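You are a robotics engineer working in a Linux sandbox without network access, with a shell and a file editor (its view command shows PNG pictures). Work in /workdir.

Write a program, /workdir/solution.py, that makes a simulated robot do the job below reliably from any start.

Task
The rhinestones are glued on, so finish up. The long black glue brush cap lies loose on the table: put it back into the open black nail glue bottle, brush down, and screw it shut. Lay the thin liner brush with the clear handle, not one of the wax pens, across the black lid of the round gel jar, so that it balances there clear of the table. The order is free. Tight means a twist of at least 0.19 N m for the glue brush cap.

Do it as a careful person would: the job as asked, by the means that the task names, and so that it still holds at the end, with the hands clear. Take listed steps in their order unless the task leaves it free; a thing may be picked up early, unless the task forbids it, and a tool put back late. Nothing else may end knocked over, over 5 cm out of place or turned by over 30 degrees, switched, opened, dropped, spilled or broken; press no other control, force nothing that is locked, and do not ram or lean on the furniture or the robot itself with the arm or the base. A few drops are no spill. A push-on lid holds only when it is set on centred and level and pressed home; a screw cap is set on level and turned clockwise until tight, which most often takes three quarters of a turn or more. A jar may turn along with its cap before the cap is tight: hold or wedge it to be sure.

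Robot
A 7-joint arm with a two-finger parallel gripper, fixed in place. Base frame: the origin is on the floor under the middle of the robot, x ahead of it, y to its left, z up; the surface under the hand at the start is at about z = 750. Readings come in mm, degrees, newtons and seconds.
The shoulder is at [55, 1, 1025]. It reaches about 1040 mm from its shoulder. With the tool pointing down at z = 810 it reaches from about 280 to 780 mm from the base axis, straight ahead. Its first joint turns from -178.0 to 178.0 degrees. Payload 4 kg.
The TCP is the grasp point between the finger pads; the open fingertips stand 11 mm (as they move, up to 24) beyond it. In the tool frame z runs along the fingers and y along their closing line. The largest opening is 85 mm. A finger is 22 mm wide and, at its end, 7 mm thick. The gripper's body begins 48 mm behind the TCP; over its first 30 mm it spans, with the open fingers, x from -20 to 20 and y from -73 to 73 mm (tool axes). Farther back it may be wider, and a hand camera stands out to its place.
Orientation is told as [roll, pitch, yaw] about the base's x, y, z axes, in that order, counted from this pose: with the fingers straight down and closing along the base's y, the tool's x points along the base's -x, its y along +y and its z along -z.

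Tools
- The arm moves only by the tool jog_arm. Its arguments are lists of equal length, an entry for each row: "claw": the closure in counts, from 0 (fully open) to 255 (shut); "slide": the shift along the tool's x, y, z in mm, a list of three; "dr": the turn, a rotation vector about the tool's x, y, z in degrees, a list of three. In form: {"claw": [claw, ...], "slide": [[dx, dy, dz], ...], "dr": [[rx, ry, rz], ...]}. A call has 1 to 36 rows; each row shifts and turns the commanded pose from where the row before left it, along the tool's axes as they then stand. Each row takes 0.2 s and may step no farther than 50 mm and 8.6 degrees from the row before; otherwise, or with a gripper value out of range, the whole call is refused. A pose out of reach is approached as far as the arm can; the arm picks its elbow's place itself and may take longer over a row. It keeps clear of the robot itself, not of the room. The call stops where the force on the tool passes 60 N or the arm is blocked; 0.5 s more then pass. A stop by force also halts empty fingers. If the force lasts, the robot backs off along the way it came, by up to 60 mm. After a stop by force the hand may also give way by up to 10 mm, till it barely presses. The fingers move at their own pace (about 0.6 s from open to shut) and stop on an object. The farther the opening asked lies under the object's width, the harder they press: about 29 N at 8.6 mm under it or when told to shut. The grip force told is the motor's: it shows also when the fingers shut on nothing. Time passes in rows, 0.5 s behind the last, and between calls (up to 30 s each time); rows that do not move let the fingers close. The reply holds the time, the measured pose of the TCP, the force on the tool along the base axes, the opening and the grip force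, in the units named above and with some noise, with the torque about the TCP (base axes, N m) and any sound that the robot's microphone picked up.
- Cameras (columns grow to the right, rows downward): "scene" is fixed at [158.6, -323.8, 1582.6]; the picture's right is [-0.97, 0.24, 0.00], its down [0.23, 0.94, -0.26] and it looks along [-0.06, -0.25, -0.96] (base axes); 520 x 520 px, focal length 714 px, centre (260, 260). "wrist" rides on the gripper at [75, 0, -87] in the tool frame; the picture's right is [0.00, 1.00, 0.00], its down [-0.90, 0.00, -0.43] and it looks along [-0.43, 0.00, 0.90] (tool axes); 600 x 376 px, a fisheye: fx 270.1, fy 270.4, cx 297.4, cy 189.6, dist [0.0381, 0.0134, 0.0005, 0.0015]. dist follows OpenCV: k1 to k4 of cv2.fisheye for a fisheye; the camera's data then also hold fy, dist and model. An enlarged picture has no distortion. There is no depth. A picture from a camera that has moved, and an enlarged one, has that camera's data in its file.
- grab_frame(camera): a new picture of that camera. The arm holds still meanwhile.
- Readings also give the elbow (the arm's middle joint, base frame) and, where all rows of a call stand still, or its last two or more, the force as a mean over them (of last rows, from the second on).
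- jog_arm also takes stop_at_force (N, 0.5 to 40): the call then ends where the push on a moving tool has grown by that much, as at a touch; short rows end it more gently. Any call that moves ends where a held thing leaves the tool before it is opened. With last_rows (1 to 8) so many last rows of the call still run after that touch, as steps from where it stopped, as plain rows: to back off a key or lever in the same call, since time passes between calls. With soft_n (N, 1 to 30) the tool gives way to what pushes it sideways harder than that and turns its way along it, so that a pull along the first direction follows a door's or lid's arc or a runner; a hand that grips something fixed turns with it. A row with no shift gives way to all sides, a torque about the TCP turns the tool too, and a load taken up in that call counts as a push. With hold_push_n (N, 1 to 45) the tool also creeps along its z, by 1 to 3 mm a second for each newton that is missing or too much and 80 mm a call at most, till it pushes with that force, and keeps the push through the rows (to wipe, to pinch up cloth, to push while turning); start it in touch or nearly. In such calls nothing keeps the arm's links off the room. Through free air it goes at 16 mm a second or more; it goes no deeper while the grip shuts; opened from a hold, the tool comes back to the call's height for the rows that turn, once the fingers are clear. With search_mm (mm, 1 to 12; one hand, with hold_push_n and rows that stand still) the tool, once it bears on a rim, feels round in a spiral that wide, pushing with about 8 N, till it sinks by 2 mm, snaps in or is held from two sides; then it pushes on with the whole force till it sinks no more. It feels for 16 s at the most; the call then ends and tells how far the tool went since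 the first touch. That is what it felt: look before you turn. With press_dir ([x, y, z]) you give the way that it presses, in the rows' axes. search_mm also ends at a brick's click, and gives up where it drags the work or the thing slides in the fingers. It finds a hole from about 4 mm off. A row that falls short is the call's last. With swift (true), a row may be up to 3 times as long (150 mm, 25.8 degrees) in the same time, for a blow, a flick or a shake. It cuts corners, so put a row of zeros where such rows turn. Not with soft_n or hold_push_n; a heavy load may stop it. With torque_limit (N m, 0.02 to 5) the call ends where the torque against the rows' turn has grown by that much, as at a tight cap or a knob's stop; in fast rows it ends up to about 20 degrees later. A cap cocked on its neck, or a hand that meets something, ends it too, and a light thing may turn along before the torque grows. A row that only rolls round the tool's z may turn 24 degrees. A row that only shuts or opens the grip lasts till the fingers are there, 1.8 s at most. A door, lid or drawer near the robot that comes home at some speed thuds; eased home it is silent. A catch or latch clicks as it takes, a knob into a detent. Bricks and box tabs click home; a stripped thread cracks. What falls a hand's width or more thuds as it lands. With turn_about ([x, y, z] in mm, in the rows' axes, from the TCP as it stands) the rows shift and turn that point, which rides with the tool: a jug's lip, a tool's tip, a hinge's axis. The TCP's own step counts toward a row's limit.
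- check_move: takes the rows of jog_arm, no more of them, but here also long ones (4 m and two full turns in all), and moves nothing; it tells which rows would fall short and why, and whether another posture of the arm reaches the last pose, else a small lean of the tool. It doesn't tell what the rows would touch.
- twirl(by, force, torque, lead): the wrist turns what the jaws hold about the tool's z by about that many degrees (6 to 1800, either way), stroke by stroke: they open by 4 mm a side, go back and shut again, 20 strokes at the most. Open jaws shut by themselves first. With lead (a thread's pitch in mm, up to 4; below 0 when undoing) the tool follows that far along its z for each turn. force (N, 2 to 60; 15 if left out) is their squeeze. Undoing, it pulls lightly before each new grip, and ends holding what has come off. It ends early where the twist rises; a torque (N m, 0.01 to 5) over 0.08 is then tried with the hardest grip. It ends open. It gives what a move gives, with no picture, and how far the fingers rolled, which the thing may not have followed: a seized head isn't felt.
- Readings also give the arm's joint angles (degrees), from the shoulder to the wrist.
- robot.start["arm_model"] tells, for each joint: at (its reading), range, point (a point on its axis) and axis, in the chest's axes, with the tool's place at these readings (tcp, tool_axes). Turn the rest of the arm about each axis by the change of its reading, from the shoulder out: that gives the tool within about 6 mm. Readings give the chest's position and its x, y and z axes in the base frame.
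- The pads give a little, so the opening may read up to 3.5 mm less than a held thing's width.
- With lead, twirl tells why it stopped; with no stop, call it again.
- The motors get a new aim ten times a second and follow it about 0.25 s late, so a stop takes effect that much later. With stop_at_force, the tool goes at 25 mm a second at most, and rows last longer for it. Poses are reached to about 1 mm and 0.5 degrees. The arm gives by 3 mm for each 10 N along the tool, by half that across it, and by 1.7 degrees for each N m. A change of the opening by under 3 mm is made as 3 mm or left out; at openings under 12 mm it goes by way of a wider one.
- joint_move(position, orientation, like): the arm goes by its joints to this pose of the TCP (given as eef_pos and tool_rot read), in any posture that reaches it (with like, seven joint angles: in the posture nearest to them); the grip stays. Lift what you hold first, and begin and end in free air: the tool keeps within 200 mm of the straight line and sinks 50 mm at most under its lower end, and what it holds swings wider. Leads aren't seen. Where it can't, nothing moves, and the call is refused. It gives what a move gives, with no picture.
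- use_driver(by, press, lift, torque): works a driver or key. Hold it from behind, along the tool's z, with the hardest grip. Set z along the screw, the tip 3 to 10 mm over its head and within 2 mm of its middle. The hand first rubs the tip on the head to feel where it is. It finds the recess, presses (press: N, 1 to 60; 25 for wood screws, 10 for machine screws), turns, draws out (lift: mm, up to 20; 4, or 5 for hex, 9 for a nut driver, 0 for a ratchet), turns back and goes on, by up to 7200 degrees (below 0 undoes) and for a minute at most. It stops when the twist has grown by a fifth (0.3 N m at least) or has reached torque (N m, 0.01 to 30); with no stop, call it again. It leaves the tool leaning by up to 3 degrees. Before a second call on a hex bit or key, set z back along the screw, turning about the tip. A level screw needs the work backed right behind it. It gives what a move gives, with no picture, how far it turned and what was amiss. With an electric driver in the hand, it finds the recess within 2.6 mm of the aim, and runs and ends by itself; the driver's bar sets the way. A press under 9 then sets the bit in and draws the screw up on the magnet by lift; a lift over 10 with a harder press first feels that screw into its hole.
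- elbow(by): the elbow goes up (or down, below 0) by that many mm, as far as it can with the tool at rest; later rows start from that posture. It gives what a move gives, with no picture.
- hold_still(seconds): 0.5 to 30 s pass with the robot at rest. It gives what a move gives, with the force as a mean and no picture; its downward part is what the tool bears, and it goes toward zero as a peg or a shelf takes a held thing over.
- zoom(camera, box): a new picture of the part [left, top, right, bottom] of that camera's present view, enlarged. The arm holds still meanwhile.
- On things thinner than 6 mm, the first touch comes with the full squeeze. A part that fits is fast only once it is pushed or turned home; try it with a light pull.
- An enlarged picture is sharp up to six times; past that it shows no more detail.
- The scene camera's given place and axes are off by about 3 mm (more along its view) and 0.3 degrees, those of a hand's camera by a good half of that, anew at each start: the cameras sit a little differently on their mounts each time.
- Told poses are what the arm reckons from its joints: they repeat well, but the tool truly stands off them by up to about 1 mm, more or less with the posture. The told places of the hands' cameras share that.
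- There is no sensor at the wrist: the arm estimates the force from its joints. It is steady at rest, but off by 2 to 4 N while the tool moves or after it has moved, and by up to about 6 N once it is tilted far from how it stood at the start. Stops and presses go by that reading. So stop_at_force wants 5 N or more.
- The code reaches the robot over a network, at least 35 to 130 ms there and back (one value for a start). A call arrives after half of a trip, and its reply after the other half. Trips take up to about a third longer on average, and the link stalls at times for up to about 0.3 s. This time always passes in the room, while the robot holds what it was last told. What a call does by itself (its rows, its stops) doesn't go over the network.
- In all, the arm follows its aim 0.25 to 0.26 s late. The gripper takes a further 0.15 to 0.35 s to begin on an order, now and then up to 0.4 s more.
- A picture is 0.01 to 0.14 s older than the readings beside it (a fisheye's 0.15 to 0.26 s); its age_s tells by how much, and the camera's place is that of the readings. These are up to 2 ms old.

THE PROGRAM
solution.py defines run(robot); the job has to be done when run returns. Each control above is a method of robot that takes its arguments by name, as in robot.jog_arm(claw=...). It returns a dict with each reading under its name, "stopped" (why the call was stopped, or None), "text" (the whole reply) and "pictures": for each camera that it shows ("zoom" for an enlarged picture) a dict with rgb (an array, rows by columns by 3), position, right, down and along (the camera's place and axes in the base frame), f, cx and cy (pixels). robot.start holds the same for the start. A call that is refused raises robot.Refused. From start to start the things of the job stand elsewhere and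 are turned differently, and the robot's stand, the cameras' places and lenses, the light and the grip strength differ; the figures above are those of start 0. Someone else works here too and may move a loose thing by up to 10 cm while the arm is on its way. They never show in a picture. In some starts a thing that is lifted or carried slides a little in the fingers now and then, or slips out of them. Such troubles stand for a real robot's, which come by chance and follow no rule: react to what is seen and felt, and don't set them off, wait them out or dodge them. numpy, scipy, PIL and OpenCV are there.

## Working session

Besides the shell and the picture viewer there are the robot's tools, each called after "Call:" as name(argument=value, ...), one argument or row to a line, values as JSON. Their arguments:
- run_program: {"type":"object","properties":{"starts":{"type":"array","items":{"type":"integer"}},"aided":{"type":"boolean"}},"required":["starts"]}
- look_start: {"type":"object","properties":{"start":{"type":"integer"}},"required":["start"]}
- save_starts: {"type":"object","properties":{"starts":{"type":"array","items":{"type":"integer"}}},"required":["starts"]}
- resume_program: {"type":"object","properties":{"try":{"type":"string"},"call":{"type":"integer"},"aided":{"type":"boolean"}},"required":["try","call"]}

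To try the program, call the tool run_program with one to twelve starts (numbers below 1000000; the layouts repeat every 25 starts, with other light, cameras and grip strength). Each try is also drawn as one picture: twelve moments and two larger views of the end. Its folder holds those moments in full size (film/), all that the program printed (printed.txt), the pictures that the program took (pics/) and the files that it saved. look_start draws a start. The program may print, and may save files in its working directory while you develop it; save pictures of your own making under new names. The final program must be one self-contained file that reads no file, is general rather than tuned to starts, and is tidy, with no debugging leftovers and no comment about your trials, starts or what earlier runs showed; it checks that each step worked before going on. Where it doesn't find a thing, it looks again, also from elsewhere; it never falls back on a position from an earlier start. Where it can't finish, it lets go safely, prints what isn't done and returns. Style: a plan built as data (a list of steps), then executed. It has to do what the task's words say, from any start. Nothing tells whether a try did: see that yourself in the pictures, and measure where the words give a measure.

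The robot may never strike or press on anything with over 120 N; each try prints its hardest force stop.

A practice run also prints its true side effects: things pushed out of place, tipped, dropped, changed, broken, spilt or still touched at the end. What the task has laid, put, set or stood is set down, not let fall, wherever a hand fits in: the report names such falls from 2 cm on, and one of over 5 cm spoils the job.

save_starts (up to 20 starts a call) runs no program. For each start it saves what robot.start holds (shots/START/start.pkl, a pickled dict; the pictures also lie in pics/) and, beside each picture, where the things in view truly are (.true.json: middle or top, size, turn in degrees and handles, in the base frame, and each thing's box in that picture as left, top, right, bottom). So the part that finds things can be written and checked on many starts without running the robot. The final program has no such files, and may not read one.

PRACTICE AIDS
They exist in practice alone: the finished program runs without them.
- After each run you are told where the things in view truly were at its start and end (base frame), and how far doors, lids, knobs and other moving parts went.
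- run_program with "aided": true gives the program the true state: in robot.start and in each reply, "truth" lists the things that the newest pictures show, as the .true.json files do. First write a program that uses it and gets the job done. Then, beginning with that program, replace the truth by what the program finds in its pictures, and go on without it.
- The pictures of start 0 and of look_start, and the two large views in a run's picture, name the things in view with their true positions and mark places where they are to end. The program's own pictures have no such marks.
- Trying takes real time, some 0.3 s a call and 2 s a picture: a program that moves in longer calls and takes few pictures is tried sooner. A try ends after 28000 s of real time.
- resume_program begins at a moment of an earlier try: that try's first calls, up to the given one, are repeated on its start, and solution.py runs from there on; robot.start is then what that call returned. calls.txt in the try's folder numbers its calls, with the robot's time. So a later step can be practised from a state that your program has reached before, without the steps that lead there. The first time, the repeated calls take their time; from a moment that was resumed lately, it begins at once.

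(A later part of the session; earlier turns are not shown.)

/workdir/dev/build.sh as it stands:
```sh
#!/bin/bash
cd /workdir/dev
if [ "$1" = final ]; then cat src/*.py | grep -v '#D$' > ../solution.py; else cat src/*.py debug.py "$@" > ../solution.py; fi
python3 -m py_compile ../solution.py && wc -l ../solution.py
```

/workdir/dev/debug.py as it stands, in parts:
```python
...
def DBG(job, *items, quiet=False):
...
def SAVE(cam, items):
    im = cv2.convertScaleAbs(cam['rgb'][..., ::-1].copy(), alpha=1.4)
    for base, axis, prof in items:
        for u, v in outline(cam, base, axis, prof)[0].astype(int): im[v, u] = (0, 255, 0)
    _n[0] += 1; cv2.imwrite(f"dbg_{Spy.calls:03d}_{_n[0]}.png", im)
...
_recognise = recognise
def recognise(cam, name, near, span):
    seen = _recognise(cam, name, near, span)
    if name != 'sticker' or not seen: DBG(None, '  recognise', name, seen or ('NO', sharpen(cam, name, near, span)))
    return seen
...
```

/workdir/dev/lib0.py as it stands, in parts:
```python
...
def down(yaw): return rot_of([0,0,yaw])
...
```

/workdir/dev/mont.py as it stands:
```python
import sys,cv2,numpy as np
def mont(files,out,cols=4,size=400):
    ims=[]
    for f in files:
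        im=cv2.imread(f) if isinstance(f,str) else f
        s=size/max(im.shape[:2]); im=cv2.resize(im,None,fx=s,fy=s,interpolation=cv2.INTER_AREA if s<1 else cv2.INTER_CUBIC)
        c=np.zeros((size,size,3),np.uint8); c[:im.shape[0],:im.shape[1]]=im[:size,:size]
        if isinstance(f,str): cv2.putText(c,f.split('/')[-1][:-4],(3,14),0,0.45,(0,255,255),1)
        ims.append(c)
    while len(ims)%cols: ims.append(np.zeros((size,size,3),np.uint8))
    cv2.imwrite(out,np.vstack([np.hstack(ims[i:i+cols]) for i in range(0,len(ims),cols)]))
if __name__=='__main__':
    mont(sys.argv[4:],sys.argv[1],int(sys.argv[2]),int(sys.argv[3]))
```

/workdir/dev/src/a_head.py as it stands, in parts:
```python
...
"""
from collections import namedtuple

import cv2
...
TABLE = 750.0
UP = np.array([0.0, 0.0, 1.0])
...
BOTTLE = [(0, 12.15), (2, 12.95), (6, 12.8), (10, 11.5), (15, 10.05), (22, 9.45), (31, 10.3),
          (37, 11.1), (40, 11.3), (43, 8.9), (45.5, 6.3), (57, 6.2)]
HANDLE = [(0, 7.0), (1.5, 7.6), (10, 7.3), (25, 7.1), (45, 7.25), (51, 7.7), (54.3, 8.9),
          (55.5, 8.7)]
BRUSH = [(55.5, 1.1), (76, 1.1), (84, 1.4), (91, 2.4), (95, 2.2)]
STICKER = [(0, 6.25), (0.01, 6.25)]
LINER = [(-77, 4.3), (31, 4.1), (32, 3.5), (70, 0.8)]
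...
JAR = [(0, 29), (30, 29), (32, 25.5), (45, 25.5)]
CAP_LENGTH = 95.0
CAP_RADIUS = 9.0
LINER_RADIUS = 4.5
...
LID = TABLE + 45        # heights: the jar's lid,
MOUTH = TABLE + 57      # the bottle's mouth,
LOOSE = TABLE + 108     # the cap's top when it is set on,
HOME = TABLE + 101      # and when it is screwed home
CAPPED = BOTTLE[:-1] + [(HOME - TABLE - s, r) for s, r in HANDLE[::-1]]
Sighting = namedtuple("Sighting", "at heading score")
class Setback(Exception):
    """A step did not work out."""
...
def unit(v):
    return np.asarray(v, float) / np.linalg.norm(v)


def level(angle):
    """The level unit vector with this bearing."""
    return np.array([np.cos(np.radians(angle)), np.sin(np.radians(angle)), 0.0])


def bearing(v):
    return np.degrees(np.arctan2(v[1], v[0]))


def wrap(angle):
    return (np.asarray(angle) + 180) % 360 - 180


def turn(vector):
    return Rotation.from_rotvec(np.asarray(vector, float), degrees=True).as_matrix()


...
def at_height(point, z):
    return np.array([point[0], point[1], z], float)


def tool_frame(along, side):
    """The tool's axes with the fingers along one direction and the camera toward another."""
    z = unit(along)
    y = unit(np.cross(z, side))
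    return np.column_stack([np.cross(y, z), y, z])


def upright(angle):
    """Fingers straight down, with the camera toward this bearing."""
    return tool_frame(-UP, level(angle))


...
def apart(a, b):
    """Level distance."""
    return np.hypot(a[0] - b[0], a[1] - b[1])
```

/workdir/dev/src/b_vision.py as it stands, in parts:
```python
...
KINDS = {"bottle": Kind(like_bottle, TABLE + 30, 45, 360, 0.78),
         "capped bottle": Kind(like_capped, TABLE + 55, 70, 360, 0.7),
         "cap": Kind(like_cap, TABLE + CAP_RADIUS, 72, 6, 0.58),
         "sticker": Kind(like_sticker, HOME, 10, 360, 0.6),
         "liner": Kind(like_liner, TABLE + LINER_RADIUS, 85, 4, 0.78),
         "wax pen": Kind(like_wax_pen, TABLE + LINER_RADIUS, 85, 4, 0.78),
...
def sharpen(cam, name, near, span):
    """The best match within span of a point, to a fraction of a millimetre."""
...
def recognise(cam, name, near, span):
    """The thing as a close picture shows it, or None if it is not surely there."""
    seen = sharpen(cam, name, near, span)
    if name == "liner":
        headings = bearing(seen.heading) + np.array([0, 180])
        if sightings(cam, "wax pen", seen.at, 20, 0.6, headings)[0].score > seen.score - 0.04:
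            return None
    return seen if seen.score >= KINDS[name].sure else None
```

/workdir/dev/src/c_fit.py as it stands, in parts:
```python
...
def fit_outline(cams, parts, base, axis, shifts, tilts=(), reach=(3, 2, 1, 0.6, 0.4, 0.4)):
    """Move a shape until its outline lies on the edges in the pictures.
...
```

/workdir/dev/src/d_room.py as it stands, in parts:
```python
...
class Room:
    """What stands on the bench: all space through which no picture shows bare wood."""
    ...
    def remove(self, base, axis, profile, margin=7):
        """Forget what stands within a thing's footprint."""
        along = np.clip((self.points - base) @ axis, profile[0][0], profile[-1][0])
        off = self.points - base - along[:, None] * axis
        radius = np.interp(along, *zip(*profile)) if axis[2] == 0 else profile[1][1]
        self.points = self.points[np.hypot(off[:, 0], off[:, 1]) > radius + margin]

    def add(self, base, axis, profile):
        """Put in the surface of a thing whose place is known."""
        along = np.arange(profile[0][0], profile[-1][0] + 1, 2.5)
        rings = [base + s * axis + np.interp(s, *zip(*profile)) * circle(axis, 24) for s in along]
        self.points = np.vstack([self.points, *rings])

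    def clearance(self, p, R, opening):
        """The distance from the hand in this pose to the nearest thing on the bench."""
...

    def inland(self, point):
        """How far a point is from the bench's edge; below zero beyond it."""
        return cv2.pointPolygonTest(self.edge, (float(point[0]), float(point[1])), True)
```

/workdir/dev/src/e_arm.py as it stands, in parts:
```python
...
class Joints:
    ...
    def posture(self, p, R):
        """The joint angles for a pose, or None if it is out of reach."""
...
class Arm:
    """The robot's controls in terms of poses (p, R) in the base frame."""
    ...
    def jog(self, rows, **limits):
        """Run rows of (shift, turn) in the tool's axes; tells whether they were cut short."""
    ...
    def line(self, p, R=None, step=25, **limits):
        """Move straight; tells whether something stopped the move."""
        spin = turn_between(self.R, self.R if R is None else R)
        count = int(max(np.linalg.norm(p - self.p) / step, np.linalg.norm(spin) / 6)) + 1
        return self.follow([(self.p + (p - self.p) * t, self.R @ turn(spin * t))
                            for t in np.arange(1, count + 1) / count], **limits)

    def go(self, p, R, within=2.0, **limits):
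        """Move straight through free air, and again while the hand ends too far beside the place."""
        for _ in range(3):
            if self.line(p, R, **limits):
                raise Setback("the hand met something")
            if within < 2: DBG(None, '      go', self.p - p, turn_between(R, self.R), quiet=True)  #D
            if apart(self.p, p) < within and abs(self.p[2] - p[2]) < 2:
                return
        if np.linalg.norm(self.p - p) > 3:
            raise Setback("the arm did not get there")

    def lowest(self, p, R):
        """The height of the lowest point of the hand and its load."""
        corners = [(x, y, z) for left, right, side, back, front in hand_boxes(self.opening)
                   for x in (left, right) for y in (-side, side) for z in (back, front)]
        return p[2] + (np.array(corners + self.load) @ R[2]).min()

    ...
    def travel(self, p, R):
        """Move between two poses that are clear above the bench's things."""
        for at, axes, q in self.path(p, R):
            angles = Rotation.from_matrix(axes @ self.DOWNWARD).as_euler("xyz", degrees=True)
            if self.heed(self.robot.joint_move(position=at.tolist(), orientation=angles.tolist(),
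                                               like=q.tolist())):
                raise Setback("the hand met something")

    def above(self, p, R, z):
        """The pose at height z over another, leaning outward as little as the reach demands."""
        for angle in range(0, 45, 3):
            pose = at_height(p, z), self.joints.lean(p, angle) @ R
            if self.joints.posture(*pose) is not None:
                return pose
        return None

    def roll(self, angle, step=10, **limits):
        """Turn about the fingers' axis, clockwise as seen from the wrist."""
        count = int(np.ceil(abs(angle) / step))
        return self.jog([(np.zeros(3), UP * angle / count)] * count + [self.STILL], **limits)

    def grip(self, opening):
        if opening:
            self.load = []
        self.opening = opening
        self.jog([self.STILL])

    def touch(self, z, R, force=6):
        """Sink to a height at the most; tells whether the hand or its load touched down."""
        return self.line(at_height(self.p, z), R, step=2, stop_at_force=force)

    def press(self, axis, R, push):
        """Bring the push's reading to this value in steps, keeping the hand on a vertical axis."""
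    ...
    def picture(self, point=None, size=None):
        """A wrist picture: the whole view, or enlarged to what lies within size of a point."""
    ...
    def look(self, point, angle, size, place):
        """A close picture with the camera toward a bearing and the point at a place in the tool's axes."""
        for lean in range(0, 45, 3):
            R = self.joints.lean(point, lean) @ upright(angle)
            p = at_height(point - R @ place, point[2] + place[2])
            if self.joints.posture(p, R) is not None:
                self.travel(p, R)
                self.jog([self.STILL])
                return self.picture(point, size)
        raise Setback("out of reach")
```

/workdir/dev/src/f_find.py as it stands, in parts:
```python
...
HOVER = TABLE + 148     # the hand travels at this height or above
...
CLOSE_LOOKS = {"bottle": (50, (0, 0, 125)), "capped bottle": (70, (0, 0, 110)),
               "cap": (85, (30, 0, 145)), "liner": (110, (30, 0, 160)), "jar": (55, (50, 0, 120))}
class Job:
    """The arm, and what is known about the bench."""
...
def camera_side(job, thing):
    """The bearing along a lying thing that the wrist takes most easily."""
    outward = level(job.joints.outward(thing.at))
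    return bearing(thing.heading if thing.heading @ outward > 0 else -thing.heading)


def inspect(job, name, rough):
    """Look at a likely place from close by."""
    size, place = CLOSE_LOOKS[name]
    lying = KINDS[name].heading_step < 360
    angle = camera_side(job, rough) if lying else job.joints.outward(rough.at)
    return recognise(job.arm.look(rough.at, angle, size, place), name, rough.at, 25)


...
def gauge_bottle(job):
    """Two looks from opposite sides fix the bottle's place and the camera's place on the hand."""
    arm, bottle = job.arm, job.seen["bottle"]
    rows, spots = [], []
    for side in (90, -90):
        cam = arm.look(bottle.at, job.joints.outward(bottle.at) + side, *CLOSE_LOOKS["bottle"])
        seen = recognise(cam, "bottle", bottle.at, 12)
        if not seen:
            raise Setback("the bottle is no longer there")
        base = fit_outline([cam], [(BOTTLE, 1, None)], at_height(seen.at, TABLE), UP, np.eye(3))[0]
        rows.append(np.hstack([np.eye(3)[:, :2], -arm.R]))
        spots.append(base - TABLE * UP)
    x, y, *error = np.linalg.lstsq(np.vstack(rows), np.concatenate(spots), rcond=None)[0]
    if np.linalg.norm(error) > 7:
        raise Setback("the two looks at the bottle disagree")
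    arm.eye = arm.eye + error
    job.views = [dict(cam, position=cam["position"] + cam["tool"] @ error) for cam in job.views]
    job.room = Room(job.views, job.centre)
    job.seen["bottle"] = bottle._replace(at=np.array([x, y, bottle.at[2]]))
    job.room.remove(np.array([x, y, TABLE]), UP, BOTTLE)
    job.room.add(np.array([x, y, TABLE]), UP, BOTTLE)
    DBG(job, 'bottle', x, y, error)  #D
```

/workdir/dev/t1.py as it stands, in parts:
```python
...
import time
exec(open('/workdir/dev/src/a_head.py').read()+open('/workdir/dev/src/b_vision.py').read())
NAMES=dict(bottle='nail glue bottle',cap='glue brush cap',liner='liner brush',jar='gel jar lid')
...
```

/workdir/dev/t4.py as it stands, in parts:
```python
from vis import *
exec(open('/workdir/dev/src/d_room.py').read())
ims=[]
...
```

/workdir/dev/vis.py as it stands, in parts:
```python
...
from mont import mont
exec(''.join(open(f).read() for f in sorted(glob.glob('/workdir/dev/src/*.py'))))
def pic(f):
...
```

```bash
cd /workdir/dev; cat > x3.py <<'EOF'
def run(robot):
    a=Arm(robot); J=a.joints
    for sw,r in ((0,620),(40,520)):
        R=tool_frame(np.cos(.2)*level(-72+sw)-np.sin(.2)*UP,UP); p=at_height(J.shoulder+r*level(-72),1000)
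        fwd=level(-72+sw); side=np.cross(UP,fwd)
        def say(t,q): e=a.p-q; print(f"{t}({e@fwd:.1f},{e@side:.1f},{e[2]:.1f})",end=' ')
        a.travel(p,R); a.jog([a.STILL]); say('arr',p); print()
        for d,step in ((3,1),(6,3),(1.5,2)):
            q=p.copy()
            for k in range(8):
                q=q-d*UP; a.line(q,R,step=step); say('',q)
            print(' <- descents',d); a.line(p,R)
        for k in range(6):
            q=p+0.7*level(60*k)
            a.line(q+6*UP,R); say('|',q+6*UP); a.line(q+3*UP,R,step=1.5); say('',q+3*UP); a.line(q,R,step=1.5); say('',q)
        print(' <- pecks')
        for k in range(6):
            a.jog([a.STILL]*3); say('',q)
        print(' <- still')
        for k in range(12):
            a.jog([((0.25*side)@a.R,np.zeros(3)),a.STILL]); say('',q)
        print(' <- creep side')
        q=a.p
        for k in range(12):
            a.jog([((0.25*fwd)@a.R,np.zeros(3)),a.STILL]); say('',q)
        print(' <- creep fwd')
EOF
./build.sh x3.py; python3 mont.py m.png 3 500 ../runs/025_start3/dbg_044*.png ../runs/025_start3/dbg_048*.png ../runs/025_start3/dbg_054*.png
```

```text
1151 ../solution.py
```

Call:
run_program(
  starts=[0],
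  aided=true,
)

```text
start 0: the program ran to its end; ended at 199 s after 163 calls; force stops 0; side effects: none; picture: runs/026_start0/film.png
truly, at the start (base frame, mm): nail glue bottle middle [237.0, -559.0, 778.0], turned -118.0 degrees; liner brush middle [131.0, -574.0, 755.0], turned -67.0 degrees; gel jar lid middle [116.0, -646.0, 789.0], turned 0.0 degrees; direction slider middle [-140.0, -503.0, 825.0], slid to 0.0 (shut 0.0, open 14.0); drill power switch middle [-132.0, -543.0, 822.0], turned to -13.0 degrees (shut -13.0, open 13.0); primer brush cap middle [75.0, -533.0, 787.0], turned 8.0 degrees; speed dial middle [-191.0, -542.0, 826.0], turned to 0.0 degrees (shut 0.0, open 270.0); nail drill control box middle [-170.0, -525.0, 785.0], turned 0.0 degrees; primer bottle middle [75.0, -533.0, 774.0], turned 8.0 degrees; blue wax pen middle [56.0, -533.0, 756.0], turned 97.0 degrees; cotton swab middle [71.0, -486.0, 752.0], turned 102.0 degrees; builder gel jar middle [116.0, -646.0, 770.0], turned 0.0 degrees; coiled cord middle [161.0, -405.0, 678.0]; glue brush cap middle [280.0, -567.0, 759.0], turned 0.0 degrees; gel curing lamp middle [-180.0, -825.0, 800.0], turned 0.0 degrees
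truly, at the end (base frame, mm): nail glue bottle middle [237.0, -559.0, 778.0], turned -118.0 degrees; liner brush middle [131.0, -574.0, 755.0], turned -67.0 degrees; gel jar lid middle [116.0, -646.0, 789.0], turned 0.0 degrees; primer brush cap middle [75.0, -533.0, 787.0], turned 8.0 degrees; glue brush cap middle [280.0, -567.0, 759.0], turned 0.0 degrees; pearl wax pen middle [349.0, -480.0, 755.0], turned -67.0 degrees; primer bottle middle [75.0, -533.0, 774.0], turned 8.0 degrees; blue wax pen middle [56.0, -533.0, 756.0], turned 97.0 degrees; builder gel jar middle [116.0, -646.0, 770.0], turned 0.0 degrees; coiled cord middle [161.0, -405.0, 678.0]; quilted arm rest middle [216.0, -792.0, 772.0]; paper towel middle [460.0, -669.0, 751.0], its own corners [[531.0, -706.0, 750.0], [531.0, -706.0, 751.0], [427.0, -741.0, 751.0], [427.0, -741.0, 750.0]], 53% lying open; nail drill handpiece middle [547.0, -465.0, 766.0], turned 0.0 degrees; drill power switch middle [-132.0, -543.0, 822.0], turned to -13.0 degrees (shut -13.0, open 13.0); direction slider middle [-140.0, -503.0, 825.0], slid to 0.0 (shut 0.0, open 14.0); handpiece cradle middle [550.0, -465.0, 761.0], turned 0.0 degrees
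truly, parts that move: direction slider slides from 0 (shut) to 14 (open) mm: 0 at the start, 0 to 0 on the way, 0 at the end; drill power switch turns from -13 (shut) to 13 (open) degrees: -13 at the start, -13 to -13 on the way, -13 at the end; speed dial turns from 0 (shut) to 270 (open) degrees: 0 at the start, 0 to 0 on the way, 0 at the end
arr(-0.4,-0.1,-0.2) 
(0.2,-0.3,-0.4) (0.0,0.3,0.4) (0.2,0.2,0.2) (0.1,-0.4,-0.3) (-0.3,-0.5,0.3) (0.4,0.3,0.0) (-0.7,-0.7,-0.6) (0.1,0.4,0.3)  <- descents 3
(-0.6,-0.2,-0.7) (0.3,-0.5,0.0) (0.7,0.7,0.7) (-0.0,-0.2,0.0) (0.0,0.2,-0.5) (-0.6,-0.8,0.2) (0.5,0.6,-0.2) (-0.6,0.2,0.1)  <- descents 6
(-0.1,0.8,0.1) (0.6,0.0,-0.7) (-0.1,-0.4,0.1) (-0.1,0.7,-0.3) (-0.0,-0.9,0.4) (-0.0,0.4,-0.1) (0.3,0.0,0.2) (0.2,0.1,-0.3)  <- descents 1.5
|(-0.4,-0.2,-0.3) (0.8,0.1,0.0) (-0.3,0.2,-0.1) |(-0.4,-0.5,0.1) (-0.0,0.4,0.1) (0.0,0.2,0.0) |(-0.4,-0.1,0.0) (0.0,0.3,-0.5) (0.0,-0.4,0.3) |(0.4,-0.3,-0.2) (-0.5,1.1,0.7) (0.2,-0.6,-0.2) |(0.2,0.3,-0.5) (-0.3,-0.7,0.5) (-0.1,0.3,0.1) |(0.1,0.1,0.2) (-0.0,0.2,-0.4) (-0.1,0.1,0.0)  <- pecks
(-0.1,0.1,0.4) (-0.1,0.1,0.3) (-0.1,0.1,0.3) (-0.1,0.1,0.3) (-0.1,0.1,0.3) (-0.1,0.1,0.3)  <- still
(-0.1,0.1,0.3) (-0.1,0.1,0.3) (-0.1,0.1,0.3) (-0.1,0.1,0.3) (0.4,1.0,0.1) (0.3,0.9,0.1) (0.3,0.9,0.1) (0.3,0.9,0.1) (0.3,0.9,0.1) (0.0,2.2,0.2) (-0.0,2.1,0.2) (-0.0,2.1,0.2)  <- creep side
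(0.0,0.0,0.0) (0.0,0.0,0.0) (0.9,-0.4,0.1) (1.0,-0.3,0.1) (1.0,-0.3,0.1) (1.0,-0.3,0.1) (1.4,0.4,-1.3) (1.4,0.3,-1.1) (2.3,-0.0,-1.0) (2.3,0.1,-0.9) (2.3,0.1,-0.9) (2.3,0.1,-0.9)  <- creep fwd
arr(0.1,0.0,0.4) 
(-0.1,-0.1,-0.3) (-0.1,-0.1,0.3) (-0.0,-0.1,-0.1) (-0.2,-0.3,-0.2) (-0.2,0.1,0.1) (0.2,0.4,-0.1) (0.3,0.3,-0.5) (-0.1,-0.1,0.0)  <- descents 3
(-0.6,-0.7,0.0) (0.6,-0.6,-0.3) (0.1,0.7,0.0) (-1.0,0.3,0.1) (0.7,-0.3,-0.4) (0.7,0.2,0.4) (-0.7,-0.2,0.3) (0.4,0.2,0.2)  <- descents 6
(-0.2,-0.9,0.8) (-0.2,-0.6,-0.1) (0.9,0.4,-0.5) (-0.2,0.0,-0.1) (-0.4,-0.1,0.3) (-0.2,0.0,0.6) (0.8,-0.1,0.0) (-0.5,-0.1,-1.1)  <- descents 1.5
|(0.1,0.2,-0.1) (0.4,0.3,-0.1) (-0.1,-0.2,-0.1) |(0.3,0.5,-0.2) (-0.4,-0.8,0.3) (0.6,0.4,-0.4) |(-0.9,0.6,-0.1) (-0.2,-0.8,0.4) (0.4,0.3,0.0) |(0.2,0.3,-0.3) (-0.0,0.4,0.4) (-0.4,-0.8,-0.3) |(0.0,0.7,0.0) (0.2,0.0,-0.2) (0.1,-0.0,0.1) |(-0.8,-0.5,0.1) (0.4,-0.2,-0.1) (0.4,0.6,0.0)  <- pecks
(0.4,0.6,0.1) (0.4,0.6,0.0) (0.4,0.6,0.1) (0.4,0.6,0.1) (0.4,0.6,0.1) (0.4,0.6,0.1)  <- still
(0.4,0.6,0.0) (0.4,0.6,0.1) (0.4,0.6,0.1) (0.1,1.7,0.3) (0.1,1.7,0.3) (0.1,1.7,0.3) (0.1,1.7,0.3) (0.1,1.7,0.3) (0.5,2.5,0.2) (0.3,1.9,-0.3) (0.2,2.9,0.0) (0.2,2.9,-0.1)  <- creep side
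(1.0,0.4,-0.2) (0.9,0.3,-0.2) (0.9,0.3,-0.2) (0.9,0.3,-0.2) (0.9,0.3,-0.2) (0.9,0.3,-0.2) (2.1,-0.2,-0.1) (2.0,-0.3,-0.1) (2.0,-0.3,-0.1) (2.0,-0.3,-0.1) (2.0,-0.3,-0.1) (3.1,0.2,-1.0)  <- creep fwd
```

View /workdir/dev/m.png

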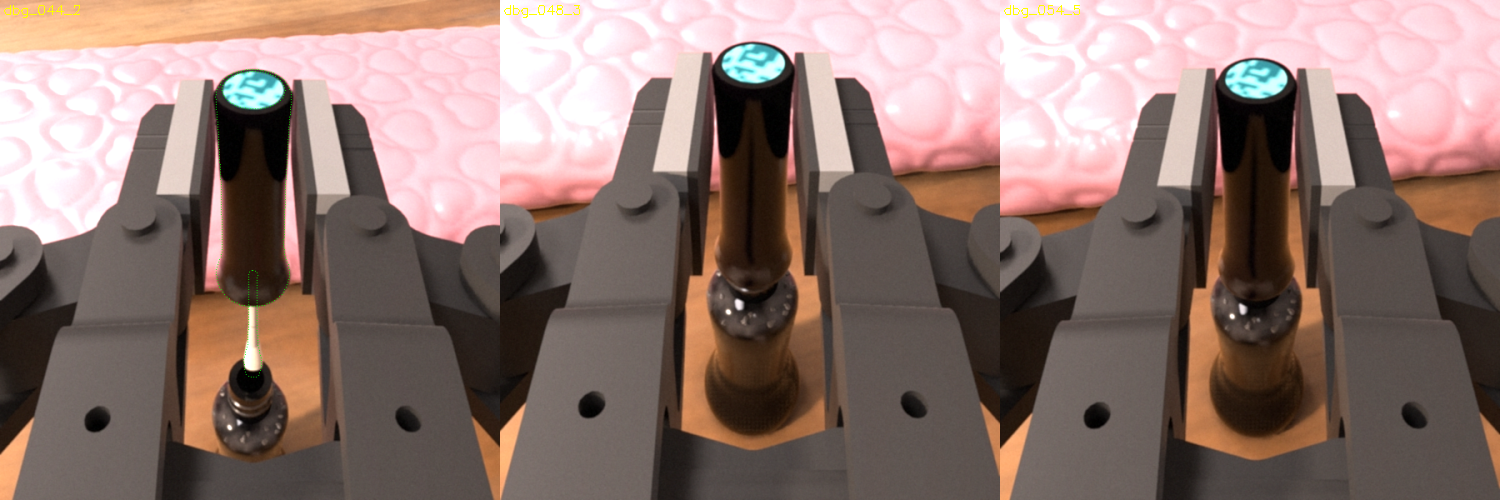

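```bash
cd /workdir/dev; python3 - <<'EOF'
s=open('src/e_arm.py').read()
i=s.index('    def go(self'); j=s.index('    def lowest(')
s=s[:i]+'''    def go(self, p, R=None, **limits):
        """Move straight through free air, to the nearest place on the arm's 1 mm raster."""
        stopped = self.line(p, R, **limits)
        if not stopped and np.abs(p - self.p)[:2].max() > 0.6:
            stopped = self.line(self.p + np.round(p - self.p), **limits)
        if stopped:
            raise Setback("the hand met something")
        if np.linalg.norm(p - self.p) > 4:
            raise Setback("the arm did not get there")

'''+s[j:]
s=s.replace('''    def touch(self, z, R, force=6):
        """Sink to a height at the most; tells whether the hand or its load touched down."""
        return self.line(at_height(self.p, z), R, step=2, stop_at_force=force)
''','''    def touch(self, z):
        """Sink to a height at the most; tells whether the hand or its load touched down."""
        return self.line(at_height(self.p, z), step=2, stop_at_force=6)

    def held(self, share):
        """The point at this share of the way between the ends of the thing in the hand."""
        return self.p + self.R @ (self.load[0] + share * (self.load[1] - self.load[0]))
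''')
s=s.replace('''                               like=q.tolist())):
                raise Setback("the hand met something")
''','''                               like=q.tolist())):
                raise Setback("the hand met something")
        self.jog([self.STILL])
''').replace('''                self.travel(p, R)
                self.jog([self.STILL])
''','''                self.travel(p, R)
''')
open('src/e_arm.py','w').write(s)
EOF
cat > src/g_handle.py <<'EOF'
# ---------------------------------------------------------------- picking up and laying down

def cheapest(options):
    """The best of some (cost, choice) pairs; the choice is None if all cost infinitely much."""
    cost, choice = min(options, key=lambda option: option[0], default=(np.inf, None))
    return cost, choice if cost < np.inf else None


def choose(options, complaint):
    choice = cheapest(options)[1]
    if choice is None:
        raise Setback(complaint)
    return choice


def cost_of_descent(job, p, R, opening):
    """How cramped the way down to a pose is; infinite if the arm cannot take it."""
    poses = [(p + height * UP, R) for height in (0, 15, 30)]
    if any(job.joints.posture(*pose) is None for pose in poses) or not job.arm.above(p, R, HOVER):
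        return np.inf
    gap = min(job.room.clearance(*pose, opening) for pose in poses + [(p + 55 * UP, R)])
    return max(0, 14 - gap) if gap > 3.5 else np.inf


def fingertip_drop(R, opening):
    """How far the lowest corner of the fingertips is below the TCP."""
    return np.abs(R[2]) @ [11, opening / 2 + 5, 24.1]


def low_grip(point, R, opening):
    """The TCP's place for closing on a point with the fingertips just clear of the table."""
    return point + R[:, 2] * (TABLE + 1 + fingertip_drop(R, opening) - point[2]) / R[2, 2]


def grips_from_above(job, thing, places, opening):
    """Costs of taking a lying thing at these places along it, of which the first is preferred."""
    for along in places:
        for side in (thing.heading, -thing.heading):
            for lean in (0, 6, 12, 20):
                R = tool_frame(job.joints.lean(thing.at, lean) @ -UP, side)
                p = low_grip(thing.at + along * thing.heading, R, opening)
                cost = cost_of_descent(job, p, R, opening) + abs(along - places[0]) / 4 + lean / 3
                yield cost - side @ level(job.joints.outward(p)), (along, R)


def come_down(job, p, R):
    """Travel to above a pose and sink until it is 30 mm below."""
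    job.arm.travel(*job.arm.above(p, R, HOVER))
    job.arm.go(p + 30 * UP, R, stop_at_force=12)


def rise(job):
    """Lift the hand straight up, and lean it on the way where the reach demands that."""
    arm, p, R = job.arm, job.arm.p, job.arm.R
    if p[2] < HOVER - 3:
        arm.line(at_height(p, min(HOVER, p[2] + 30)), step=8)
        arm.line(*(arm.above(p, R, HOVER) or (at_height(p, HOVER), R)), step=15)


def pick_up(job, name, along, R, opening, width, ends):
    """Take a lying thing at a point along it, after a last look from just above, and lift it."""
    arm, thing = job.arm, job.seen[name]
    arm.grip(opening)
    come_down(job, low_grip(thing.at + along * thing.heading, R, opening), R)
    seen = recognise(arm.picture(thing.at, CLOSE_LOOKS[name][0]), name, thing.at, 10, ease=0.1)
    if not seen or apart(seen.at, thing.at) > 5 or seen.heading @ thing.heading < 0.99:
        raise Setback(f"the {name} is no longer where it was")
    R = turn(UP * wrap(bearing(seen.heading) - bearing(thing.heading))) @ R
    p = low_grip(seen.at + along * seen.heading, R, opening)
    arm.go(p + 7 * UP, R, stop_at_force=8)
    if not arm.touch(p[2] - 7) or arm.p[2] > p[2] + 2.5:
        raise Setback("the fingers did not come down on the table")
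    DBG(job, 'touch', arm.p[2] - fingertip_drop(arm.R, opening), seen.at - thing.at)  #D
    arm.line(arm.p + 1.2 * UP)
    arm.grip(0)
    DBG(job, 'grip', arm.gap)  #D
    if abs(arm.gap - width) > 0.15 * width:
        raise Setback(f"the fingers did not close on the {name}")
    arm.load = [(seen.at + end * seen.heading - arm.p) @ arm.R * [1, 0, 1] for end in ends]
    job.rest = arm.p, arm.R
    rise(job)


def set_down(job, p):
    """Sink to about this place until the load rests, and open the fingers gently."""
    arm = job.arm
    arm.go(p + 6 * UP, stop_at_force=8)
    if not arm.touch(p[2] - 6):
        raise Setback("nothing is there to set it on")
    DBG(job, 'set down', arm.p - p)  #D
    arm.line(arm.p + 0.6 * UP)
    width = arm.gap
    arm.grip(width + 5)
    arm.grip(width + 13)
    rise(job)


EOF
cat > src/h_cap.py <<'EOF'
# ---------------------------------------------------------------- setting the cap on

CAP_OPENING = 30
CAP_WIDTH = 2 * CAP_RADIUS
CAP_ENDS = (-30, CAP_LENGTH - 30)       # top and brush tip, from the point that is sighted
SKIRT = HANDLE[-1][0] / CAP_LENGTH      # where the handle ends, as a share of the cap's length


def insertions(job, top, axis):
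    """Costs of the orientations for setting the cap on, held with this top and axis in the tool's axes."""
    bottle = job.seen["bottle"].at
    tilt = np.arctan2(axis[2], -axis[0])
    for swing in range(-100, 101, 10):
        R = tool_frame(np.cos(tilt) * level(job.joints.outward(bottle) + swing) - np.sin(tilt) * UP, UP)
        p = at_height(bottle, LOOSE) - R @ top
        postures = [job.joints.posture(p + height * UP, R) for height in (-5, 45, 95)]
        if all(q is not None for q in postures):
            gap = job.room.clearance(p - 5 * UP, R, 40)
            leeway = min(min(job.joints.leeway(q), abs(q[5])) for q in postures)
            if gap > 4:
                yield max(0, 20 - gap) + max(0, 15 - leeway) + abs(swing) / 20, R


def cap_grips(job):
    """Costs of the ways to take the cap crosswise so that it can be set on the bottle."""
    cap = job.seen["cap"]
    for tilt in (15, 20, 10, 5):
        R = tool_frame(np.tan(np.radians(tilt)) * cap.heading - UP, -cap.heading)
        for along in (-12, -17, -6, 0, 5):
            p = low_grip(cap.at + along * cap.heading, R, CAP_OPENING)
            cost = cost_of_descent(job, p, R, CAP_OPENING)
            if cost < np.inf:
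                top = cap.at + CAP_ENDS[0] * cap.heading
                cost += cheapest(insertions(job, (top - p) @ R, cap.heading @ R))[0]
                yield cost + abs(tilt - 15) / 2 + abs(along + 12) / 4, (along, R)


def within_upright_reach(job, spot):
    """Whether the hand can stand straight over a spot, with some reach to spare."""
    outward = job.joints.outward(spot)
    return job.joints.posture(at_height(spot + 6 * level(outward), HOVER), upright(outward)) is not None


def bottle_shifts(job):
    """Costs of the short, straight ways to a place where the hand can work on bottle and cap."""
    bottle, cap = job.seen["bottle"].at, job.seen["cap"]
    cap_line = cap.at + np.linspace(*CAP_ENDS, 20)[:, None] * cap.heading
    for distance in (20, 30, 40, 60, 80, 110):
        for angle in range(0, 360, 20):
            way = bottle + np.linspace(0, distance, 12)[:, None] * level(angle)
            from_cap = np.linalg.norm((way[:, None] - cap_line)[..., :2], axis=-1)
            if (within_upright_reach(job, way[-1]) and job.room.inland(way[-1]) > 50
                    and job.room.distance(way[1:]) > 17 and from_cap[1:].min() > 24
                    and from_cap[-1, :10].min() > 60):
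                for side in range(-90, 90, 30):
                    R = upright(job.joints.outward(bottle) + side)
                    stops = [at_height(point, MOUTH - 5) for point in way[::-5] + [0, 0, 0]]
                    stops[-1] = at_height(bottle, MOUTH - 5)
                    cost = max(cost_of_descent(job, p, R, 38) for p in stops)
                    yield cost + distance / 5, (stops[-1], stops[0], R)


def shift_bottle(job):
    arm, bottle = job.arm, job.seen["bottle"]
    job.room.remove(at_height(bottle.at, TABLE), UP, BOTTLE)
    start, goal, R = choose(bottle_shifts(job), "no room to move the bottle")
    DBG(job, 'shift', start, goal)  #D
    arm.grip(38)
    come_down(job, start, R)
    if not recognise(arm.picture(bottle.at, 45), "bottle", bottle.at, 3, ease=0.15):
        raise Setback("the bottle is no longer there")
    arm.go(start, R, step=8, stop_at_force=8)
    arm.grip(0)
    DBG(job, 'bottle grip', arm.gap)  #D
    if not 18 < arm.gap < 29:
        raise Setback("the fingers did not close on the bottle")
    arm.load = [(at_height(start, z) - arm.p) @ arm.R for z in (MOUTH, TABLE)]
    job.rest = arm.p, arm.R
    arm.line(start + 6 * UP, step=3)
    arm.go(goal + 6 * UP, step=6, stop_at_force=8)
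    set_down(job, goal)
    job.seen["bottle"] = bottle._replace(at=at_height(goal, bottle.at[2]))
    arm.grip(85)
    gauge_bottle(job)


def cap_places(job, R):
    """Costs of free places for the cap in the hand, taken in orientation R, brush toward the robot."""
    top, tip = (R @ end for end in job.arm.load)
    for x in range(-180, 181, 30):
        for y in range(-180, 181, 30):
            spot = at_height(job.centre + [x, y, 0], TABLE + CAP_RADIUS)
            heading = -level(job.joints.outward(spot))
            line = spot + np.linspace(*CAP_ENDS, 10)[:, None] * heading
            free = job.room.distance(line)
            if free > 25 and job.room.inland(line[-1]) > 25 and apart(spot, job.joints.shoulder) < 620:
                swing = turn(UP * (bearing(heading) - bearing(tip - top)))
                p = at_height(line[0] - swing @ top, job.rest[0][2])
                cost = cost_of_descent(job, p, swing @ R, CAP_OPENING)
                yield (cost + max(0, 65 - free) / 3 + apart(p, job.arm.p) / 50,
                       (p, swing @ R, Sighting(spot, heading, 1)))


def relay_cap(job):
    along, R = choose(grips_from_above(job, job.seen["cap"], (-2, -10, 6, -18, 14), CAP_OPENING),
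                      "no room to take the cap")
    pick_up(job, "cap", along, R, CAP_OPENING, CAP_WIDTH, CAP_ENDS)
    p, R, cap = choose(cap_places(job, job.rest[1]), "no room to lay the cap down")
    DBG(job, 'relay', cap)  #D
    come_down(job, p, R)
    set_down(job, p)
    job.arm.grip(85)
    job.seen["cap"] = inspect(job, "cap", cap)
    if not job.seen["cap"]:
        raise Setback("the cap rolled away")


def make_room(job):
    """Move the bottle a little, or turn the cap round, if the hand could not work as they are."""
    bottle, cap = job.seen["bottle"], job.seen["cap"]
    job.room.remove(cap.at + CAP_ENDS[0] * cap.heading, cap.heading, HANDLE + BRUSH)
    job.room.add(at_height(bottle.at, TABLE), UP, BOTTLE)
    if not within_upright_reach(job, bottle.at):
        shift_bottle(job)
    elif not cheapest(cap_grips(job))[1] and apart(bottle.at, cap.at) < 60:
        shift_bottle(job)
    if not cheapest(cap_grips(job))[1]:
        relay_cap(job)


def take_cap(job):
    along, R = choose(cap_grips(job), "no room to take the cap")
    DBG(job, 'cap grip', along + 30, np.degrees(np.arccos(-R[2, 2])), cheapest(cap_grips(job))[0])  #D
    pick_up(job, "cap", along, R, CAP_OPENING, CAP_WIDTH, CAP_ENDS)


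def gauge_held_cap(job):
    """Measure anew how the cap sits in the fingers; returns the picture."""
    arm = job.arm
    cam = arm.picture(arm.held(0.4), 50)
    top, axis, across = arm.held(0), unit(arm.held(1) - arm.held(0)), arm.R[:, 1]
    parts = [(HANDLE, 1, None), (BRUSH, -1, HANDLE), (STICKER, -1, None)]
    top, axis, share = fit_outline([cam], parts, top, axis, np.eye(3), (across, np.cross(axis, across)))
    load = [(end - arm.p) @ arm.R for end in (top, top + CAP_LENGTH * axis)]
    DBG(job, 'held', share, load[0] - arm.load[0], load[1] - arm.load[1], arm.gap)  #D
    SAVE(cam, [(top, axis, p[0]) for p in parts])  #D
    if share < 0.5:
        raise Setback("the cap sits askew in the fingers")
    arm.load = load
    return cam


def mouth_in(job, cam, least):
    """The middle of the bottle's mouth, from a picture past the cap in the hand."""
    base = at_height(job.seen["bottle"].at, TABLE)
    base, _, share = fit_outline([cam], [(BOTTLE, 1, None)], base, UP, np.eye(3)[:2])
    DBG(job, 'bottle in view', share, (base - job.seen["bottle"].at)[:2])  #D
    SAVE(cam, [(base, UP, BOTTLE)])  #D
    return at_height(base, MOUTH) if share > least else None


def cap_over(job, R, point):
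    """The pose near R that holds the cap upright with the brush's tip at a point."""
    top, tip = job.arm.load
    R = turn(np.degrees(np.cross(R @ unit(tip - top), -UP))) @ R
    return point - R @ tip, R


def aim_cap(job):
    """Bring the brush's tip just above the bottle's mouth."""
    arm, mouth = job.arm, at_height(job.seen["bottle"].at, MOUTH)
    top, tip = arm.load
    R = choose(insertions(job, top, unit(tip - top)), "no room to set the cap on")
    arm.travel(*cap_over(job, R, mouth + 40 * UP))
    DBG(job, 'hover', np.round(arm.q))  #D
    gauge_held_cap(job)
    arm.go(*cap_over(job, R, mouth + 6 * UP), stop_at_force=8)
    mouth = mouth_in(job, gauge_held_cap(job), 0.17)
    if mouth is None:
        raise Setback("the bottle is no longer there")
    arm.line(arm.p + np.round(at_height(mouth - arm.held(0.75), -2)))


def set_cap_on(job):
    """Lower the cap; where it stands on the bottle's rim, see how far off it is and try again."""
    arm = job.arm
    raster = [np.array([x, y, 0]) for x in range(-4, 5) for y in range(-4, 5)]
    place, tried, aims = np.zeros(3), [], []
    for _ in range(14):
        if not arm.touch(arm.p[2] - (arm.held(0)[2] - LOOSE) - 7):
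            raise Setback("the cap did not meet the bottle")
        DBG(job, 'peck', place[:2], arm.held(0)[2] - LOOSE, (arm.held(SKIRT) - job.seen["bottle"].at)[:2])  #D
        if arm.held(0)[2] < LOOSE + 0.8:
            mouth_in(job, arm.picture(at_height(arm.held(0), MOUTH), 45), 0.17)  #D
            break
        cam = arm.picture(at_height(arm.held(0), MOUTH), 45)
        mouth = mouth_in(job, cam, 0.17)
        if mouth is None:
            raise Setback("the bottle is no longer there")
        sight = arm.held(1 if arm.held(SKIRT)[2] > MOUTH + 20 else SKIRT) - cam["position"]
        miss = cam["position"] + sight * (MOUTH - cam["position"][2]) / sight[2] - mouth
        DBG(job, 'miss', miss[:2])  #D
        tried.append(place)
        aims.append(place - miss)
        better = min(raster, key=lambda spot: apart(spot, np.mean(aims[-3:], 0))
                     + 0.9 * sum(apart(spot, other) < 0.5 for other in tried))
        arm.line(arm.p + 4 * UP, step=2)
        arm.line(arm.p + better - place)
        place = better
    else:
        raise Setback("the cap does not go onto the neck")
    job.seen["sticker"] = Sighting(arm.held(0), UP, 1)
    arm.grip(24)
    arm.grip(40)
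    arm.go(arm.p + 75 * UP, step=10)


# ---------------------------------------------------------------- screwing it shut

STROKE = 240
THREAD_PUSH = 10        # N while the cap runs down its thread
HOLDING_PUSH = 46       # N with which the table keeps the bottle from turning
TIGHT = 0.26            # N m: the 0.19 that are asked, and room for the error of the reading


def sticker_ray(job):
    """The line of sight to the sticker on the cap's top, as a point and a direction."""
    near = job.seen["sticker"].at
    cam = job.arm.picture(near, 25)
    seen = recognise(cam, "sticker", near, 14)
    if not seen:
        raise Setback("the cap is not on the bottle")
    return seen.at, unit(seen.at - cam["position"])


def gauge_top(job, swing):
    """Fix the cap's top from two sides, turning the open hand by swing in between."""
    sights = [sticker_ray(job)]
    job.arm.roll(swing)
    sights.append(sticker_ray(job))
    across = [np.eye(3) - np.outer(ray, ray) for _, ray in sights]
    top = np.linalg.solve(sum(across), sum(A @ point for A, (point, _) in zip(across, sights)))
    DBG(job, 'top', top, np.linalg.norm(across[0] @ (top - sights[0][0])))  #D
    if np.linalg.norm(across[0] @ (top - sights[0][0])) > 1.5 or not HOME - 3 < top[2] < LOOSE + 7:
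        raise Setback("the cap's top is not where it should be")
    job.seen["sticker"] = Sighting(top, UP, 1)
    return top


def screw_down(job):
    """Turn the cap clockwise, stroke by stroke under a light push, until it sinks no more."""
    arm, top = job.arm, job.seen["sticker"].at
    outward = job.joints.outward(top)
    arm.travel(at_height(top, HOVER), upright(outward))
    arm.grip(36)
    top = gauge_top(job, -STROKE / 2)
    for _ in range(7):
        R = upright(outward + STROKE / 2)
        arm.go(at_height(top, arm.p[2]), R)
        arm.go(top - 8 * UP, step=10, stop_at_force=10)
        arm.grip(0)
        if abs(arm.gap - CAP_WIDTH) > 3:
            raise Setback("the fingers did not close on the cap")
        idle = arm.push
        arm.press(top, R, idle + THREAD_PUSH)
        arm.roll(STROKE)
        arm.press(arm.p, arm.R, idle)
        arm.grip(32)
        before, top = top, gauge_top(job, -STROKE)
        if top[2] < HOME + 1.5 and before[2] - top[2] < 1.2:
            return
    raise Setback("the cap does not go down its thread")


def tighten(job):
    """Press on the cap with the shut fingertips, so that the table holds the bottle, and turn."""
    arm, top = job.arm, job.seen["sticker"].at
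    R = upright(job.joints.outward(top) + 60)
    arm.go(arm.p + (top[2] + 36 - arm.p[2]) * UP)
    arm.grip(0)
    arm.go(top + 28 * UP, R)
    idle = arm.push
    arm.press(top, R, idle + HOLDING_PUSH)
    DBG(job, 'pressed', idle, arm.push, arm.p - top)  #D
    arm.roll(55, 2.5)
    arm.press(top, upright(bearing(arm.R[:, 0])), idle + HOLDING_PUSH)
    yaw = bearing(arm.R[:, 0])  #D
    tight = arm.roll(45, 2.5, torque_limit=TIGHT)
    DBG(job, 'tight', tight, wrap(yaw - bearing(arm.R[:, 0])), arm.push, arm.p - top)  #D
    arm.press(arm.p, arm.R, idle)
    arm.go(at_height(top, HOVER), step=10)
    arm.grip(36)
    if gauge_top(job, 120)[2] > HOME + 1.5 or not tight:
        raise Setback("the cap is not tight")


EOF
rm -f src/g_cap.py src/h_liner.py src/i_plan.py
cat > src/i_liner.py <<'EOF'
# ---------------------------------------------------------------- the liner brush

LINER_OPENING = 24
LINER_ENDS = (-77, 77)
BALANCE = 0.47          # where the liner balances, as a share of its length from the blunt end


def take_liner(job):
    liner, jar, top = job.seen["liner"], job.seen["jar"], job.seen.get("sticker")
    job.room.remove(liner.at, liner.heading, LINER)
    for thing, profile in ((jar, JAR), (top, CAPPED)):
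        if thing:
            job.room.remove(at_height(thing.at, TABLE), UP, profile)
            job.room.add(at_height(thing.at, TABLE), UP, profile)
    grips = list(grips_from_above(job, liner, (-5, 7, -17, 19, -29, -41), LINER_OPENING))
    along, R = choose(grips, "no room to take the liner")
    DBG(job, 'liner grip', along, np.degrees(np.arccos(-R[2, 2])), cheapest(grips)[0])  #D
    pick_up(job, "liner", along, R, LINER_OPENING, 2 * LINER_RADIUS, LINER_ENDS)


def layings(job):
    """Costs of the poses that lay the liner across the lid, as level as it lay on the table."""
    jar, (end, tip) = job.seen["jar"].at, job.arm.load
    for swing in range(-180, 180, 15):
        R = turn(swing * UP) @ job.rest[1]
        p = jar + LINER_RADIUS * UP - R @ (end + BALANCE * (tip - end))
        free = job.room.distance(p + np.linspace(R @ end, R @ tip, 30), LID - 10)
        if free > 8:
            yield cost_of_descent(job, p, R, LINER_OPENING) + max(0, 35 - free) / 2 + abs(swing) / 90, (p, R)


def lay_liner(job):
    arm, jar = job.arm, job.seen["jar"]
    job.room.remove(at_height(jar.at, TABLE), UP, JAR)
    p, R = choose(layings(job), "no room over the jar")
    DBG(job, 'laying', cheapest(layings(job))[0])  #D
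    come_down(job, p, R)
    seen = recognise(arm.picture(jar.at, 90), "jar", jar.at, 8, ease=0.1)
    if not seen:
        raise Setback("the jar is no longer there")
    job.seen["jar"] = seen
    job.seen["liner"] = Sighting(seen.at + LINER_RADIUS * UP, unit(arm.held(1) - arm.held(0)), 1)
    set_down(job, p + seen.at - jar.at)


def check_liner(job):
    liner = job.seen["liner"]
    job.arm.grip(85)
    cam = job.arm.look(liner.at, camera_side(job, liner), 110, (30, 0, 140))
    DBG(job, 'check', sharpen(cam, 'liner', liner.at, 20), liner)  #D
    SAVE(cam, [])  #D


EOF
cat > src/j_plan.py <<'EOF'
# ---------------------------------------------------------------- the plan

CAP_GOAL = "the cap screwed tight on the glue bottle"
LINER_GOAL = "the liner brush laid across the jar's lid"
ATTEMPTS = 6

# After a setback the work goes on from the step named in retry.
Step = namedtuple("Step", "goal name action retry")
PLAN = [
    Step(CAP_GOAL, "survey", survey, "survey"),
    Step(CAP_GOAL, "find the bottle", partial(find, name="bottle"), "survey"),
    Step(CAP_GOAL, "gauge the bottle", gauge_bottle, "survey"),
    Step(CAP_GOAL, "find the cap", partial(find, name="cap"), "survey"),
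    Step(CAP_GOAL, "make room", make_room, "survey"),
    Step(CAP_GOAL, "take the cap", take_cap, "survey"),
    Step(CAP_GOAL, "aim the cap", aim_cap, "survey"),
    Step(CAP_GOAL, "set the cap on", set_cap_on, "survey"),
    Step(CAP_GOAL, "screw the cap down", screw_down, "screw the cap down"),
    Step(CAP_GOAL, "tighten the cap", tighten, "screw the cap down"),
    Step(LINER_GOAL, "survey again", survey, "survey again"),
    Step(LINER_GOAL, "find the jar", partial(find, name="jar"), "survey again"),
    Step(LINER_GOAL, "find the liner", partial(find, name="liner"), "survey again"),
    Step(LINER_GOAL, "take the liner", take_liner, "survey again"),
    Step(LINER_GOAL, "lay the liner", lay_liner, "survey again"),
    Step(LINER_GOAL, "check the liner", check_liner, "survey again"),
]


def put_back(job):
    """Lay what is in the hand where it was taken."""
    job.arm.jog([job.arm.STILL])
    if job.arm.load:
        if apart(job.arm.p, job.rest[0]) > 5 or job.arm.p[2] > job.rest[0][2] + 30:
            job.arm.line(job.arm.p + max(0, HOVER - 24 - job.arm.lowest(job.arm.p, job.arm.R)) * UP, step=8)
            come_down(job, *job.rest)
        set_down(job, job.rest[0])


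def withdraw(job):
    """Take the push off, open the fingers a little and lift the hand clear."""
    arm = job.arm
    if arm.push > 7:
        arm.press(arm.p, arm.R, 2)
    if not arm.load:
        arm.grip(max(arm.opening, arm.gap + 13 if arm.gap > 4 and not arm.opening else 0))
    rise(job)


def recover(job):
    for action in (put_back, withdraw):
        try:
            action(job)
        except (Setback, job.robot.Refused) as trouble:
            print(f"while letting go: {trouble}")


def run(robot):
    job = Job(robot)
    names = [step.name for step in PLAN]
    setbacks, undone, index = Counter(), [], 0
    while index < len(PLAN):
        step = PLAN[index]
        index += 1
        if step.goal in undone:
            continue
        try:
            DBG(job, '--', step.name)  #D
            step.action(job)
        except (Setback, robot.Refused) as trouble:
            print(f"{step.name}: {trouble}")
            recover(job)
            setbacks[step.goal] += 1
            if setbacks[step.goal] < ATTEMPTS:
                index = names.index(step.retry)
            else:
                undone.append(step.goal)
    print("Not done: " + "; ".join(undone) if undone else "Done.")
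EOF
python3 - <<'EOF'
import re
p='/workdir/dev/src/'
a=open(p+'a_head.py').read().replace("from collections import namedtuple\n","from collections import Counter, namedtuple\nfrom functools import partial\n"); open(p+'a_head.py','w').write(a)
b=open(p+'b_vision.py').read()
b=b.replace('''def recognise(cam, name, near, span):
    """The thing as a close picture shows it, or None if it is not surely there."""''','''def recognise(cam, name, near, span, ease=0.0):
    """The thing as a close picture shows it, or None; ease allows for fingers in the view."""''')
b=b.replace('if name == "liner":','if name == "liner" and not ease:').replace("seen.score >= KINDS[name].sure else","seen.score >= KINDS[name].sure - ease else")
open(p+'b_vision.py','w').write(b)
d=open(p+'d_room.py').read()
d=d.replace('''    def inland(self''','''    def distance(self, spots, above=TABLE):
        """The level distance from some spots to the nearest thing that reaches above a height."""
        tall = self.points[(self.points[:, 2] > above)
                           & (np.abs(self.points - spots.mean(0))[:, :2].max(1) < 160)]
        return np.linalg.norm(tall[:, None, :2] - spots[:, :2], axis=-1).min(initial=80)

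    def inland(self''')
open(p+'d_room.py','w').write(d)
f=open(p+'f_find.py').read()
f=f.replace('''    job.views = [dict(cam, position=cam["position"] + cam["tool"] @ error) for cam in job.views]
    job.room = Room(job.views, job.centre)
''','''    if np.linalg.norm(error) > 1.5:
        job.views = [dict(cam, position=cam["position"] + cam["tool"] @ error) for cam in job.views]
        job.room = Room(job.views, job.centre)
''')
open(p+'f_find.py','w').write(f)
g=open('/workdir/dev/debug.py').read()
g=g.replace('''def recognise(cam, name, near, span):
    seen = _recognise(cam, name, near, span)''','''def recognise(cam, name, near, span, ease=0):
    seen = _recognise(cam, name, near, span, ease)''')
open('/workdir/dev/debug.py','w').write(g)
EOF
./build.sh
```

```text
1334 ../solution.py
```

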